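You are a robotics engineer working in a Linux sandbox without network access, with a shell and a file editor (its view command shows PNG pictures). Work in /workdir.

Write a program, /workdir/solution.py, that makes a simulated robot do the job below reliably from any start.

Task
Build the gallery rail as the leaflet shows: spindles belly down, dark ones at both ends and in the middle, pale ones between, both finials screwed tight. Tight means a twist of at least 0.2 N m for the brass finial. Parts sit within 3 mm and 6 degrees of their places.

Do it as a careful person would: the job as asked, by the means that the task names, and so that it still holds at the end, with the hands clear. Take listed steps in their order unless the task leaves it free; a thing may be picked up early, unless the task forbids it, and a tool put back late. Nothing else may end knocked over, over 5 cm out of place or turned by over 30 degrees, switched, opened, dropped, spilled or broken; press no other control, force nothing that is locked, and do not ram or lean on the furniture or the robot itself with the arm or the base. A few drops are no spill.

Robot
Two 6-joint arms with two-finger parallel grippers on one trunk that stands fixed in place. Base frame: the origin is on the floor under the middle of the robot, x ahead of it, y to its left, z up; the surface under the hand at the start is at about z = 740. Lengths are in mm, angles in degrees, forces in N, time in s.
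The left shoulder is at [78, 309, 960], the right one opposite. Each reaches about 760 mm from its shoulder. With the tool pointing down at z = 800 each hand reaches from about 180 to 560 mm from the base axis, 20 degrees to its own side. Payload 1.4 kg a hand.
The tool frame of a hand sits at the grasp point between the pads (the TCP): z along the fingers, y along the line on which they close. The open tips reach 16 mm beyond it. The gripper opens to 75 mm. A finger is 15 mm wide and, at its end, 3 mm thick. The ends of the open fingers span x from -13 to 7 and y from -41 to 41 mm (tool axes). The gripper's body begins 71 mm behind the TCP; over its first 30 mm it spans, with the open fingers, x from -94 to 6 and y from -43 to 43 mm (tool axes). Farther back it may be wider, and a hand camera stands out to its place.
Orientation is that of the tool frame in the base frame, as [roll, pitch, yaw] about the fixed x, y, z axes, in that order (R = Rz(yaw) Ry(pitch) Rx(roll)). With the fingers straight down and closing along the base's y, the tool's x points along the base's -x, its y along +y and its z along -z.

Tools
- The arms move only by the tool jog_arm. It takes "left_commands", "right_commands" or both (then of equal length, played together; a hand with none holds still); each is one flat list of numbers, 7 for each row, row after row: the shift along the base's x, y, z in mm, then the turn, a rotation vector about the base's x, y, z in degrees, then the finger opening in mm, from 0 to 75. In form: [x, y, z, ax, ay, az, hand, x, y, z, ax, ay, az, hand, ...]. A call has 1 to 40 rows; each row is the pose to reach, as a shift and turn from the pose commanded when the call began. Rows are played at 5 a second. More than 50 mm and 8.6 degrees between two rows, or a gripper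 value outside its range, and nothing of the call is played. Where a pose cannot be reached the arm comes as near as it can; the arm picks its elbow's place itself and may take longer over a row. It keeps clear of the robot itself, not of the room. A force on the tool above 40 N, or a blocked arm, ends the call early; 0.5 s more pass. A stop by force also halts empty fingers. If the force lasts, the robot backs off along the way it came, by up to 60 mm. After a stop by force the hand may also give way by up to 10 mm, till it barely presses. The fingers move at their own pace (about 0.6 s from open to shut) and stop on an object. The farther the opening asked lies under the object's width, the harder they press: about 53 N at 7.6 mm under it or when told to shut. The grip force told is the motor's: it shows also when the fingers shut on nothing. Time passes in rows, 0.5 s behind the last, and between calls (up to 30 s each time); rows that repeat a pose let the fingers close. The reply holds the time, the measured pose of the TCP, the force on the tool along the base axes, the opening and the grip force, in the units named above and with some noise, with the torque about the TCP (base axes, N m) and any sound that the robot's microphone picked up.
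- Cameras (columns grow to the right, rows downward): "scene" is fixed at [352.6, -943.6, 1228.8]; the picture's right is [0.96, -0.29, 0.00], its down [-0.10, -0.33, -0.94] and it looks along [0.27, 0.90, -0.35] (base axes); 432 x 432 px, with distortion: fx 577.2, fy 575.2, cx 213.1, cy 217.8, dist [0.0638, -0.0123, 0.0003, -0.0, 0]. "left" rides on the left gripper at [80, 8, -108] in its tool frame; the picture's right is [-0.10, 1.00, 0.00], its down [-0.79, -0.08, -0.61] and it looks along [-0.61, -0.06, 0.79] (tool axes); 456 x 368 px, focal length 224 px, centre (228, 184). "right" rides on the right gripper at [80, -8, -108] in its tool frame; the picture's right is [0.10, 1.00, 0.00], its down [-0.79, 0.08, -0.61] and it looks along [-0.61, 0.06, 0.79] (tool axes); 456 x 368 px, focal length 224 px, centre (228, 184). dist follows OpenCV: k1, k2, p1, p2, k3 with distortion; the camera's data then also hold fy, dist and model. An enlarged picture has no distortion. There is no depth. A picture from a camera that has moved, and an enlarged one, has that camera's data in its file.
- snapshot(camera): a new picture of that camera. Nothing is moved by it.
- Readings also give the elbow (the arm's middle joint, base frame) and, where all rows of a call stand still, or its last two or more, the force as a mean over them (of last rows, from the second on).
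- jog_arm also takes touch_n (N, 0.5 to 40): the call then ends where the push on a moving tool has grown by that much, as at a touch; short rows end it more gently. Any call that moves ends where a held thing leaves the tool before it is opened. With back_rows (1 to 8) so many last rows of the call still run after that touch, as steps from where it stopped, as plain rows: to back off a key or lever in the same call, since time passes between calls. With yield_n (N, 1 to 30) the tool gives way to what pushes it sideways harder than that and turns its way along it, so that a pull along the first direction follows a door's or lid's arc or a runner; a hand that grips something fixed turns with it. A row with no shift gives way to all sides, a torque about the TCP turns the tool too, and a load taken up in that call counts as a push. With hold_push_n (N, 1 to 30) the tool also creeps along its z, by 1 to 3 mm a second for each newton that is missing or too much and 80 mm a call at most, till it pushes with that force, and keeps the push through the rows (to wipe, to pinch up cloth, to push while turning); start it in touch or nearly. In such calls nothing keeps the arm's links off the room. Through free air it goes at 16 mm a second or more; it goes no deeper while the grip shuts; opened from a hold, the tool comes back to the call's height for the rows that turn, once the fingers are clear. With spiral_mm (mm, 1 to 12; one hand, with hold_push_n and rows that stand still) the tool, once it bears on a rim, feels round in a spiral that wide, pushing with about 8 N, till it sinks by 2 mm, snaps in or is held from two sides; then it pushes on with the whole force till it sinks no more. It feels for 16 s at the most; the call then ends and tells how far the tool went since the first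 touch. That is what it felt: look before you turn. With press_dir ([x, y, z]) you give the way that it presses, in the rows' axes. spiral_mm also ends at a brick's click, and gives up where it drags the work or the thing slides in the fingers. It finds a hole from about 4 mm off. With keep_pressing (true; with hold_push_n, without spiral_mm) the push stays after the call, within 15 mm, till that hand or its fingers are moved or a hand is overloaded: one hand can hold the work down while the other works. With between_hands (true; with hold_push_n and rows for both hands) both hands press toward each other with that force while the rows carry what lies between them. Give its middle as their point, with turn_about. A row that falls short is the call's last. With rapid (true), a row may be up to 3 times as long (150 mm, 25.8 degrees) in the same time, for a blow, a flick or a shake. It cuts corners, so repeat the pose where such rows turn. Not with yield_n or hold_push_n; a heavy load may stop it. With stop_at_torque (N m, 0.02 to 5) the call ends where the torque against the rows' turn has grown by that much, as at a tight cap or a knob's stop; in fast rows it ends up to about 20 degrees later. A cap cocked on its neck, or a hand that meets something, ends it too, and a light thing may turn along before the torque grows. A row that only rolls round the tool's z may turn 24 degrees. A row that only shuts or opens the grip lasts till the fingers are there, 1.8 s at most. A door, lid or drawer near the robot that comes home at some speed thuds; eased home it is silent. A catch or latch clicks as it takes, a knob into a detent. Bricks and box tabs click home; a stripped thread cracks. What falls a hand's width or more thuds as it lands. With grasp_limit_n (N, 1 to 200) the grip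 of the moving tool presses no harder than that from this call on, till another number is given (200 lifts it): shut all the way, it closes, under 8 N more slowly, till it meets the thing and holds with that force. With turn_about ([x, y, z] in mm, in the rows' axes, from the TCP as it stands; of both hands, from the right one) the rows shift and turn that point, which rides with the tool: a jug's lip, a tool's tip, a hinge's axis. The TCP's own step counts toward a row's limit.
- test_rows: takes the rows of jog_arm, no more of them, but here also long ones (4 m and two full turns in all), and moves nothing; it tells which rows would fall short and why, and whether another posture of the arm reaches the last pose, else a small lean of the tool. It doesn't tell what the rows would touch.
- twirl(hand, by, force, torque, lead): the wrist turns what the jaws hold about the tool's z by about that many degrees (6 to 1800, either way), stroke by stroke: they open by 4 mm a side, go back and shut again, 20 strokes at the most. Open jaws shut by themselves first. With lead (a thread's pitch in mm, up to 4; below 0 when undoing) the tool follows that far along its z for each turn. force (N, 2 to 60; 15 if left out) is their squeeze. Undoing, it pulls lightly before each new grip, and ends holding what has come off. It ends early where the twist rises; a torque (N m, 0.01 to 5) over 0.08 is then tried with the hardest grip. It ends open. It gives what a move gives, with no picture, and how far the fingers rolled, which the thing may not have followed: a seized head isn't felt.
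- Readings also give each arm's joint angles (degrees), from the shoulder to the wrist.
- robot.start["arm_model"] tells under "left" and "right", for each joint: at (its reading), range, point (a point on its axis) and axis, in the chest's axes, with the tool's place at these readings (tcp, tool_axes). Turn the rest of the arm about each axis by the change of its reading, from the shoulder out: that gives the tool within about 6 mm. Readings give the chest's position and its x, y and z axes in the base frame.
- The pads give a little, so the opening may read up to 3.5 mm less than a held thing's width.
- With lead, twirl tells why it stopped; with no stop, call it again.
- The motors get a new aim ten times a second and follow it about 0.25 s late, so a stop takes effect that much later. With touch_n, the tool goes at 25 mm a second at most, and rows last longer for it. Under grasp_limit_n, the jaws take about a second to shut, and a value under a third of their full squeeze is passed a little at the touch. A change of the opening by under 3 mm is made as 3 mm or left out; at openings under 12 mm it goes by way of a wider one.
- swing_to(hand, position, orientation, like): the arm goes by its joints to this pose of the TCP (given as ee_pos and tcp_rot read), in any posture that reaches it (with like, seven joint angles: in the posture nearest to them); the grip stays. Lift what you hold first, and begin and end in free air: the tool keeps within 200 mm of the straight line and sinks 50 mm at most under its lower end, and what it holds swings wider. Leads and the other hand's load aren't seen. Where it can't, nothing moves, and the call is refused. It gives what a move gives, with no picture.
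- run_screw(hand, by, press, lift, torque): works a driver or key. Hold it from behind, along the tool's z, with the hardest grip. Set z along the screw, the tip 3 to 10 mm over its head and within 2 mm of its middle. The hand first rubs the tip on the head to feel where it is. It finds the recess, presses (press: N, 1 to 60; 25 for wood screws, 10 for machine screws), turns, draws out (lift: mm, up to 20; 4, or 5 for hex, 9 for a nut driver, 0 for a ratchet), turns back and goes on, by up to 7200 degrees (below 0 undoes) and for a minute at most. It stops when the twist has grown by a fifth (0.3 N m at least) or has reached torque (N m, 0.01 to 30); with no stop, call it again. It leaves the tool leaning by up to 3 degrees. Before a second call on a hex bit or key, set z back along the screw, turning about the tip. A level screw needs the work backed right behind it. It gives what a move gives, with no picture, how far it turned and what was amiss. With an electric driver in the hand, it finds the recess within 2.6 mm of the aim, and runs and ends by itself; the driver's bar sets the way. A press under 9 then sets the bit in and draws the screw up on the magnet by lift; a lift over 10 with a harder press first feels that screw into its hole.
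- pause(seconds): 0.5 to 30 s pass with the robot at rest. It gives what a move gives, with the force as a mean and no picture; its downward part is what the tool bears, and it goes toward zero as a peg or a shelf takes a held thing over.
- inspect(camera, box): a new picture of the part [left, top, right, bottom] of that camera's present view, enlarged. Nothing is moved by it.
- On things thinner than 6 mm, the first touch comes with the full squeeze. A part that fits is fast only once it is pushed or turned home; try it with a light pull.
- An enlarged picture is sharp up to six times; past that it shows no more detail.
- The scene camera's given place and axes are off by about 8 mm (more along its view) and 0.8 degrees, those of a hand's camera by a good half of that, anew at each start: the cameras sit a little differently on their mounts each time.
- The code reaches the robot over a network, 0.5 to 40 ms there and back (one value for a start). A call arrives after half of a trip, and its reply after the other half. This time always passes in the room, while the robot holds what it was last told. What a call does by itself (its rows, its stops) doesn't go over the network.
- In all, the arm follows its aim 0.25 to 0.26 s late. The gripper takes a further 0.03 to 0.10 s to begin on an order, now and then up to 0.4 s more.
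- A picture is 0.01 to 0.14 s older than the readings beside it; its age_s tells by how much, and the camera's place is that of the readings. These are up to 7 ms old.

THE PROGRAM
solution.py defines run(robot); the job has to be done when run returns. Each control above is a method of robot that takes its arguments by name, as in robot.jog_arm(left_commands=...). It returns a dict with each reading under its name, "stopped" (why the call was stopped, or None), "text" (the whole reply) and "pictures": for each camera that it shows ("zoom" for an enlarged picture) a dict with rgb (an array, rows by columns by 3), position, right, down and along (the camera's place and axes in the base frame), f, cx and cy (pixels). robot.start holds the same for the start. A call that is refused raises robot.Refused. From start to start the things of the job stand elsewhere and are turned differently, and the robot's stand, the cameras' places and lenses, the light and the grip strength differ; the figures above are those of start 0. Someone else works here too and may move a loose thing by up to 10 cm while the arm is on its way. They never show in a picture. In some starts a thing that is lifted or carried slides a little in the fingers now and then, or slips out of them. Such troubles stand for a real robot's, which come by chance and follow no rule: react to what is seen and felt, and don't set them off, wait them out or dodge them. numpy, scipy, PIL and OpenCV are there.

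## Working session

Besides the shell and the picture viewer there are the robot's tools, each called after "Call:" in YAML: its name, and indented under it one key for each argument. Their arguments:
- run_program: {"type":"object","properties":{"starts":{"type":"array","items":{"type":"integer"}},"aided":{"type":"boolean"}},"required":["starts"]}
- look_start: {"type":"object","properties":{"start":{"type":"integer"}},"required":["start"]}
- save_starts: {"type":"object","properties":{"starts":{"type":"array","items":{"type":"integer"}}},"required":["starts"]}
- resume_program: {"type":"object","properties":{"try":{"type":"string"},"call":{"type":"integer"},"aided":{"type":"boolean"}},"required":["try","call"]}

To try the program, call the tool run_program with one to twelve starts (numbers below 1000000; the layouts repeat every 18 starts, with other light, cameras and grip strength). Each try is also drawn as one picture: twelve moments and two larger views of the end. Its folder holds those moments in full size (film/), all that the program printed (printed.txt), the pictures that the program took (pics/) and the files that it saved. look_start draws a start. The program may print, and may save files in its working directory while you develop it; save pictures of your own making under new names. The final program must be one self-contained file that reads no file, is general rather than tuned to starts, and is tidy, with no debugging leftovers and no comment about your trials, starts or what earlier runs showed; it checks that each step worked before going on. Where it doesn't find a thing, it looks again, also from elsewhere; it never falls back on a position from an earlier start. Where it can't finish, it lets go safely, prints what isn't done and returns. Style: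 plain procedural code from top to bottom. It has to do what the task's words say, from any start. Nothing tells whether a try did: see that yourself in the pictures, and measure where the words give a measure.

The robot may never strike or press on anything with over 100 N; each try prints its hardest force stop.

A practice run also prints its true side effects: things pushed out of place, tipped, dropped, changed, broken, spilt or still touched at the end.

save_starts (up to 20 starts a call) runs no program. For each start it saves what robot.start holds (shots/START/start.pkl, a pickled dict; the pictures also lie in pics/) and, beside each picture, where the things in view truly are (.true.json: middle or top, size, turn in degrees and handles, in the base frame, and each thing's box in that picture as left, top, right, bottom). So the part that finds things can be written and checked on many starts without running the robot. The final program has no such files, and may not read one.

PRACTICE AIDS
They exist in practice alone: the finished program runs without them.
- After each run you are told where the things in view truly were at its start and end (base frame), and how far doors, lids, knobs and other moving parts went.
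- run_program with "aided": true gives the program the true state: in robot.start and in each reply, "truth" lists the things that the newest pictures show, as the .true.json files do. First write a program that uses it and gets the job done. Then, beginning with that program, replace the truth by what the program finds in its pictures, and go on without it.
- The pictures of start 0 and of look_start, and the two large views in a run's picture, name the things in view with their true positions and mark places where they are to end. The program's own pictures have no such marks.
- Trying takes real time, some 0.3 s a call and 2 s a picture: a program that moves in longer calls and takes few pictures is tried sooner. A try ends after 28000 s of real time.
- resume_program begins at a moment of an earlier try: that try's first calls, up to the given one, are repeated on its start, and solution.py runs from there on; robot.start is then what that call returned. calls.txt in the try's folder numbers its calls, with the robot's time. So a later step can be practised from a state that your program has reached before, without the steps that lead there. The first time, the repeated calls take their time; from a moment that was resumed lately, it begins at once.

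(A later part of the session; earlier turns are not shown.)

```bash
cd /workdir && cat src/50_find.py src/60_plan.py src/90_main.py dev/lib.py
```

```text
# ---------------------------------------------------------------- finding the parts

def length_of(kind):
    return PROFILE[kind][-1][0]


def radius_of(kind):
    return max(radius for _, radius in PROFILE[kind])


def along_axis(pose, heights):
    return pose[0] + np.multiply.outer(heights, pose[1][:, 2])


def middle_of(thing):
    kind = thing["kind"]
    return along_axis(thing["pose"], length_of(kind) / 2 if kind in PROFILE else BOARD[kind][2])


def upright(pose):
    return pose[1][2, 2] > 0.9


def standing(point):
    return np.array(point, float), np.eye(3)


def lying(kind, middle, angle):
    """The pose of a turned part that lies on the table with its middle at (x, y) and its top toward a heading."""
    rotation = yawed(angle) @ turn([0, 90, 0])
    return np.array([*middle[:2], TABLE + radius_of(kind)]) - rotation[:, 2] * length_of(kind) / 2, rotation


def rod_pose(job, side):
    return standing(on_board("bottom", job["bottom"]["pose"], side * ROD_AT))


def solids(job, *but):
    """(kind, pose) of all that stands on the table, save some things."""
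    found = [(thing["kind"], thing["pose"]) for thing in job["things"] if not any(thing is other for other in but)]
    return found + [("rod", rod_pose(job, side)) for side in (-1, 1) if not any(job["bottom"] is other for other in but)]


def convex_pieces(kind, pose, grow=0.0):
    """Sets of points whose convex hulls make up a part, grown by some mm."""
    if kind in BOARD:
        length, width, height = BOARD[kind]
        pieces = np.array([list(itertools.product((-1, 1), (-1, 1), (0, 1)))]) * [length / 2 + grow, width / 2 + grow, height + grow]
    else:
        angles = np.linspace(0, 2 * np.pi, 16, endpoint=False)
        rings = np.array([np.c_[(r + grow) * np.cos(angles), (r + grow) * np.sin(angles), np.full(16, h)] for h, r in PROFILE[kind]])
        rings[[0, -1], :, 2] += [[-grow], [grow]]
        pieces = np.concatenate([rings[:-1], rings[1:]], axis=1)
    return pose[0] + pieces @ pose[1].T


def silhouette(view, parts, grow=0.0):
    """1 where the picture shows one of the parts, given as (kind, pose)."""
    mask = np.zeros(view["rgb"].shape[:2], np.uint8)
    for kind, pose in parts:
        pixels, depth = project(view, convex_pieces(kind, pose, grow))
        if depth.max() > 20 and (pixels.max((0, 1)) > 0).all() and (pixels.min((0, 1)) < mask.shape[::-1]).all():
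            for piece in np.clip(pixels * 8, -1e5, 1e5).round().astype(np.int32):
                cv2.fillConvexPoly(mask, cv2.convexHull(piece), 1, shift=3)
    return mask


def unclaimed(view, known):
    """1 where the picture shows neither the gripper nor one of the known things."""
    return free_mask(view) * (1 - silhouette(view, known, 2.5))


def colour_plans(views, colour, heights, known):
    """Plans of the table at some heights: in what share of the views each cell has the colour."""
    cells = np.vstack([np.dstack([*PLAN, np.full(PLAN[0].shape, TABLE + height)]) for height in heights]).astype(np.float32)
    hits, counts = 0, 0.3
    for view in views:
        mask = unclaimed(view, known)
        pixels, depth = project(view, cells)
        both = cv2.remap(np.dstack([colour_map(view, colour) * mask, mask]), pixels.astype(np.float32), None, cv2.INTER_LINEAR)
        weight = (depth > 40) * np.minimum(1, (350 / depth) ** 2)
        hits, counts = hits + both[..., 0] * weight, counts + both[..., 1] * weight
    return np.split((hits / counts).astype(np.float32), len(heights))


def patch_score(plan, length, width, angle):
    """How well a rectangle of the colour, with little of it round about, fits at each cell of a plan."""
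    reach = np.arange(-int(length / 2 / CELL) - 5, int(length / 2 / CELL) + 6) * CELL
    x, y = np.meshgrid(reach, reach, indexing="ij")
    along, across = np.abs(np.tensordot(yawed(-angle)[:2, :2], [x, y], 1))
    outside = np.maximum(along - length / 2, across - width / 2)
    inner, ring = outside < -1, (outside > 6) & (outside < 13)
    return cv2.filter2D(plan, -1, (inner / inner.sum() - 0.7 * ring / ring.sum()).astype(np.float32))


def peaks(scores, count, apart):
    """The best places in a stack of score plans, as (x, y) and the plan's number."""
    best, found = np.max(scores, axis=0), []
    while len(found) < count and best.max() > 0.2:
        i, j = np.unravel_index(best.argmax(), best.shape)
        found.append((np.array([PLAN[0][i, j], PLAN[1][i, j]]), int(np.argmax([score[i, j] for score in scores]))))
        best[np.hypot(*(PLAN - found[-1][0][:, None, None])) < apart] = 0
    return found


def guess_poses(views, kind, colour, known, count):
    """Poses on the table at which the colours suggest a thing of this kind; each guess is a list of rivals."""
    angles = np.arange(0, 180, 10.0)
    if kind in BOARD:
        length, width, height = BOARD[kind]
        plan, = colour_plans(views, colour, [height], known)
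        angles = np.arange(0, 180, 4.0)
        return [[board_pose([*place, angles[i]])]
                for place, i in peaks([patch_score(plan, length, width, a) for a in angles], count, width)]
    length, width = length_of(kind), 1.7 * radius_of(kind)
    plans = colour_plans(views, colour, [radius_of(kind), 0.45 * length, 0.8 * length], known)
    on_end = peaks([np.mean([patch_score(plan, width, width, 0) for plan in plans], axis=0)], count, 25)
    on_side = peaks([patch_score(plans[0], length, width, a) for a in angles], count, 25)
    guesses = [[standing([*place, TABLE])] for place, _ in on_end]
    for place, i in on_side:
        turns = (0, 180) if length > 2 * width else range(0, 360, 45)
        guesses.append([lying(kind, place, angles[i] + more) for more in turns])
    return guesses


def best_views(views, kind, pose, known, count):
    """The few views that show most of a thing, the nearer the better."""
    points = along_axis(pose, np.linspace(0, length_of(kind), 5)) if kind in PROFILE else on_board(kind, pose, np.linspace(-0.45, 0.45, 7) * BOARD[kind][0])
    merits = []
    for view in views:
        pixels, depth = project(view, points)
        seen = (sample(free_mask(view), pixels) > 0.9) & (depth > 40)
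        for other, other_pose in in_the_way([view], points, known) if seen.any() else ():
            seen &= ~hidden_by(other, other_pose, points, view["camera"][0])
        merits.append((seen * view["f"] / depth).mean() * seen.mean())
    return [views[i] for i in np.argsort(merits)[::-1][:count] if merits[i] > 0]


def in_the_way(views, points, known, margin=20):
    """Those of the known things that may hide some of the points."""
    paths = np.vstack([(points[:, None] + np.arange(6, 200, 4)[:, None] * unit(view["camera"][0] - points)[:, None]).reshape(-1, 3)
                       for view in views])
    return [(kind, pose) for kind, pose in known if distance_to(kind, pose, paths).min() < margin]


def distance_to(kind, pose, points):
    """Roughly how far points lie outside a part."""
    local = (points - pose[0]) @ pose[1]
    if kind in BOARD:
        half = np.array(BOARD[kind]) / 2
        beyond = np.abs(local - half * UP) - half
    else:
        heights, radii = np.array(PROFILE[kind], float).T
        radius = np.interp(local[..., 2], heights + 1e-6 * np.arange(len(heights)), radii)
        beyond = np.stack([np.hypot(local[..., 0], local[..., 1]) - radius, np.abs(local[..., 2] - heights[-1] / 2) - heights[-1] / 2], -1)
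    return np.linalg.norm(np.maximum(beyond, 0), axis=-1) + np.minimum(beyond.max(-1), 0)


def core_points(kind, pose):
    """Points inside a turned part's outline, or on a board's top, for telling its colour."""
    if kind in PROFILE:
        return along_axis(pose, np.linspace(0.2, 0.85, 9) * length_of(kind))
    length, width, _ = BOARD[kind]
    return on_board(kind, pose, *(a.ravel() for a in np.meshgrid(np.linspace(-0.47, 0.47, 15) * length, [-0.35 * width, 0.35 * width])))


def colour_match(view, kind, colour, pose, known):
    """How well (0 to 1) the colour fills a thing's silhouette and ends at it."""
    inside, around = silhouette(view, [(kind, pose)]), silhouette(view, [(kind, pose)], 5)
    doubtful = [(other, other_pose) for other, other_pose in known if colour != "brass" or other == "finial"]
    front = silhouette(view, in_the_way([view], core_points(kind, pose), known, 4), 1.5)
    weight = free_mask(view) * (1 - front) * np.maximum(inside, around * (1 - silhouette(view, doubtful, 2)))
    found = colour_map(view, colour)
    return (weight * inside * found).sum() / ((weight * np.maximum(inside, found)).sum() + 1e-6)


def fit_resting(views, kind, colour, pose, known, search, turning=0):
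    """Fits a thing that may have slid and turned on what it rests on. Gives its pose and how well (0 to 1) it fits."""
    fits = []
    freedoms = [slide(way, 2 + search, search) for way in np.eye(3)[:2]]
    if kind in BOARD or not upright(pose):
        freedoms.append(swivel(UP, core_points(kind, pose).mean(0), 2 + turning, turning))
    for view in best_views(views, kind, pose, known, 3):
        others = in_the_way([view], core_points(kind, pose), known)
        fitted, share, found = fit_outline([view], kind, pose, freedoms, others)
        fits.append((fitted, np.sqrt(share) * min(1, found / 30) * colour_match(view, kind, colour, fitted, known)))
        if fits[0][1] < 0.15:
            break
    if not fits:
        return pose, 0
    return max(fits[:2], key=lambda fit: fit[1])[0], np.mean([fit for _, fit in fits])


def find_things(views, kind, colour, known, count):
    """Up to count things of a kind on the table, apart from the known ones, as (pose, fit), best first."""
    fits = []
    for rivals in guess_poses(views, kind, colour, known, count + 2):
        turning = 5 if kind in BOARD else 24 if len(rivals) > 2 else 10
        fits.append(max((fit_resting(views, kind, colour, pose, known, 6, turning) for pose in rivals), key=lambda fit: fit[1]))
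    found = []
    for pose, fit in sorted(fits, key=lambda fit: -fit[1]):
        core = core_points(kind, pose)
        if fit > GOOD_FIT and all(distance_to(*other, core).min() > 2 for other in known + [(kind, p) for p, _ in found]):
            found.append((pose, fit))
    return found[:count]


# ---------------------------------------------------------------- choosing a grip

def cloud(parts):
    """Balls (x, y, z, radius) that stand for the parts, given as (kind, pose)."""
    balls = [np.zeros((0, 4))]
    for kind, pose in parts:
        if kind in BOARD:
            length, width, _ = BOARD[kind]
            along, across = np.meshgrid(np.linspace(-0.5, 0.5, int(length / 6)) * length, np.linspace(-0.5, 0.5, 5) * width)
            balls.append(np.c_[on_board(kind, pose, along.ravel(), across.ravel()), np.zeros(along.size)])
        else:
            heights = np.arange(0.4 * radius_of(kind), length_of(kind) - 2, 3)
            balls.append(np.c_[along_axis(pose, heights), np.interp(heights, *np.transpose(PROFILE[kind]))])
    return np.vstack(balls)


def hand_corners(tool):
    boxes = [list(itertools.product(*box.T)) for box in HAND_BOXES]
    return tool[0] + np.vstack(boxes) @ tool[1].T


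def finger_points(tool, opening):
    return tool[0] + np.vstack([finger_corners(opening, side) for side in (-1, 1)]) @ tool[1].T


def clearance(tool, opening, balls):
    """How far the hand keeps from the balls, and its body from the table."""
    local = (balls[:, :3] - tool[0]) @ tool[1]
    x, y, z = local.T
    heights, thick, reach = np.array(FINGER[::-1]).T
    half = np.interp(z, heights, thick) / 2
    beyond = [np.c_[np.maximum(x - 7, -np.interp(z, heights, reach) - x), np.abs(np.abs(y) - opening / 2 - half) - half,
                    np.maximum(z - 16, heights[0] - z)]]
    beyond += [np.maximum(low - local, local - high) for low, high in HAND_BOXES]
    nearest = (np.linalg.norm(np.maximum(beyond, 0), axis=2) - balls[:, 3]).min(initial=50)
    return min(nearest, hand_corners(tool)[:, 2].min() - TABLE)


def above(tool, load=None):
    """The pose raised till the hand and its load, given as (kind, pose in the tool), are over all things."""
    points = [hand_corners(tool), finger_points(tool, 40)]
    if load:
        points.append(convex_pieces(load[0], compose(tool, load[1])).reshape(-1, 3))
    return shifted(tool, max(0, CLEAR - np.vstack(points)[:, 2].min()) * UP)


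def pose_cost(job, hand, tool, opening, balls, load=None):
    """How awkward a tool pose is, with the way down to it; infinite if it can't be had."""
    arm = job["arm"][hand]
    free = clearance(tool, opening, balls) if np.linalg.norm((tool[0] - 130 * tool[1][:, 2] - arm["points"][0])[:2]) < 640 else 0
    if free < 1.5:
        return np.inf
    q, room = joints_for(arm, tool)
    if room > 2:
        room = min(room, joints_for(arm, above(tool, load), q)[1])
    if room <= 2:
        return np.inf
    lean = np.degrees(np.arccos(np.clip(-tool[1][2, 2], -1, 1)))
    return (max(0, 12 - free) ** 2 + max(0, 12 - room) ** 2) / 8 + abs(lean - 15) / 10 + abs(q[5]) / 45 + abs(q[4] - 90) / 30


def grips(thing):
    """The tool poses that grip a turned part, each with the part's pose in the tool."""
    kind, pose = thing["kind"], thing["pose"]
    axis = pose[1][:, 2]
    if upright(pose):
        rotations = [tool_rotation(yaw, pitch) for yaw in range(-120, 121, 15) for pitch in (0, 15, 25, 35, 45, 55, 62)]
    else:
        rotations = [tool_rotation(heading(way * axis), pitch) for way in (1, -1) for pitch in range(-45, 56, 5)]
    for rotation in rotations:
        tool = along_axis(pose, GRIP_AT[kind]) + 3 * rotation[:, 0], rotation
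        tool = shifted(tool, max(0, TABLE + 3 - finger_points(tool, 0)[:, 2].min()) * UP)
        across = unit(np.cross(rotation[:, 1], axis))
        yield tool, compose(inverse(tool), (pose[0], np.c_[across, np.cross(axis, across), axis]))


def spins(point):
    """The poses of a turned part that stands at a point."""
    return [(np.array(point, float), yawed(yaw)) for yaw in range(-180, 180, 15)]


def best_grip(job, hands, thing, goals, allowed=lambda held: True):
    """The least awkward way to take a thing to one of some poses: (cost, hand, tool, pose in the tool, goal), or None."""
    kind = thing["kind"]
    balls, opening, plans = cloud(solids(job, thing)), 2 * GRIP_RADIUS[kind] + 12, []
    for hand in hands:
        at_goal = {}
        for tool, held in grips(thing):
            key = tuple(np.round(np.r_[held[0], 20 * held[1][:, 2]]))
            if allowed(held) and key not in at_goal:
                tools = [compose(goal, inverse(held)) for goal in goals]
                costs = [pose_cost(job, hand, pose, opening, balls, (kind, held)) if pose[1][2, 2] < -0.2 else np.inf for pose in tools]
                at_goal[key] = min(costs), goals[int(np.argmin(costs))]
            if allowed(held) and at_goal[key][0] < np.inf:
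                cost = at_goal[key][0] + pose_cost(job, hand, tool, opening, balls, (kind, held))
                plans.append((cost, hand, tool, held, at_goal[key][1]))
    return min((plan for plan in plans if plan[0] < np.inf), key=lambda plan: plan[0], default=None)


def begin(robot):
    job = {"robot": robot, "reading": dict(robot.start), "opening": dict.fromkeys(HANDS, 75), "lag": dict.fromkeys(HANDS, 0.0),
           "arm": {hand: read_arm(robot.start, hand) for hand in HANDS}}
    job["command"] = {hand: read_pose(job, hand) for hand in HANDS}
    return job


import glob,pickle,sys,time
for _f in sorted(glob.glob('/workdir/src/*.py')): exec(compile(open(_f).read(),_f,'exec'))
from PIL import Image
np.set_printoptions(precision=2,suppress=True,linewidth=170)
def draw(view,items,scale=2,others=()):
    im=cv2.resize(np.ascontiguousarray(view['rgb']),None,fx=scale,fy=scale,interpolation=cv2.INTER_CUBIC)
    for k,(kind,pose) in enumerate(items):
        pts,_=visible_outline(view,kind,pose,others)
        for u in project(view,pts)[0]: cv2.circle(im,tuple(int(x) for x in np.round(((u+.5)*scale-.5)*16)),12,[(0,255,0),(255,0,255),(0,255,255),(255,255,0)][k%4],-1,cv2.LINE_AA,4)
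    return im
def sheet(ims,out,cols=3):
    h=max(i.shape[0] for i in ims);w=max(i.shape[1] for i in ims);M=np.zeros((h*((len(ims)+cols-1)//cols),w*cols,3),np.uint8)
    for k,i in enumerate(ims): M[k//cols*h:k//cols*h+i.shape[0],k%cols*w:k%cols*w+i.shape[1]]=i
    Image.fromarray(M).save(out)
import json,os
def load(run):
    """views (with images), data"""
    d=pickle.load(open(run+'/views.pkl','rb'))
    files=[f for f in sorted(glob.glob(run+'/pics/*.png'),key=lambda f:int(os.path.basename(f).split('_')[0])) if not os.path.basename(f).startswith('000_')]
    assert len(files)>=len(d['views']),(len(files),len(d['views']))
    for v,f in zip(d['views'],files): v['file']=f
    d['job']={'arm':d['arm']}
    return d
def get(d,n,place=True):
    v=d['views'][n]
    if v.get('rgb') is None: v['rgb']=np.array(Image.open(v['file']).convert('RGB'))
    return place_view(d['job'],v) if place else v
def label(im,t):
    im=np.ascontiguousarray(im); cv2.putText(im,str(t),(3,14),0,.5,(255,255,0),1,cv2.LINE_AA); return im
def truth(start):
    things={}
    for f in glob.glob('/workdir/shots/%d/pics/*.true.json'%(start%18)):
        for t in json.load(open(f))['things']: things[t['name'],tuple(t['centre'])]=t
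    return list(things.values())
def true_pose(t):
    c=np.array(t['centre'],float); n=t['name']
    if 'rail' in n: return n.split()[0],board_pose([c[0],c[1],t['yaw']%180])
    if 'block' in n: return 'block',board_pose([c[0],c[1],wrap(t['yaw']+90,180)])
    kind=n.split()[-1]
    if kind not in PROFILE: return None,None
    h=PROFILE[kind][-1][0]
    R=np.eye(3) if t['tilt']<45 else yawed(t['yaw'])@turn([0,90,0])
    return kind,(c-R[:,2]*h/2,R)
def start_of(run): return int(run.rstrip('/').split('start')[-1])
def load_cal(run):
    d=load(run); c=pickle.load(open(run+'/cal.pkl','rb')); d['arm']=d['job']['arm']=c['arm']; d['places']=c['places']
    a=np.mean([c['places'][k][2]-c['P'][k][2] for k in c['P']]); R=yawed(a)
    sh=np.mean([np.r_[c['places'][k][:2],0]-R@np.r_[c['P'][k][:2],0] for k in c['P']],0)
    d['things']=[(t['name'],k,compose((sh,R),p)) for t in truth(start_of(run)) for k,p in [true_pose(t)] if k]
    return d
```

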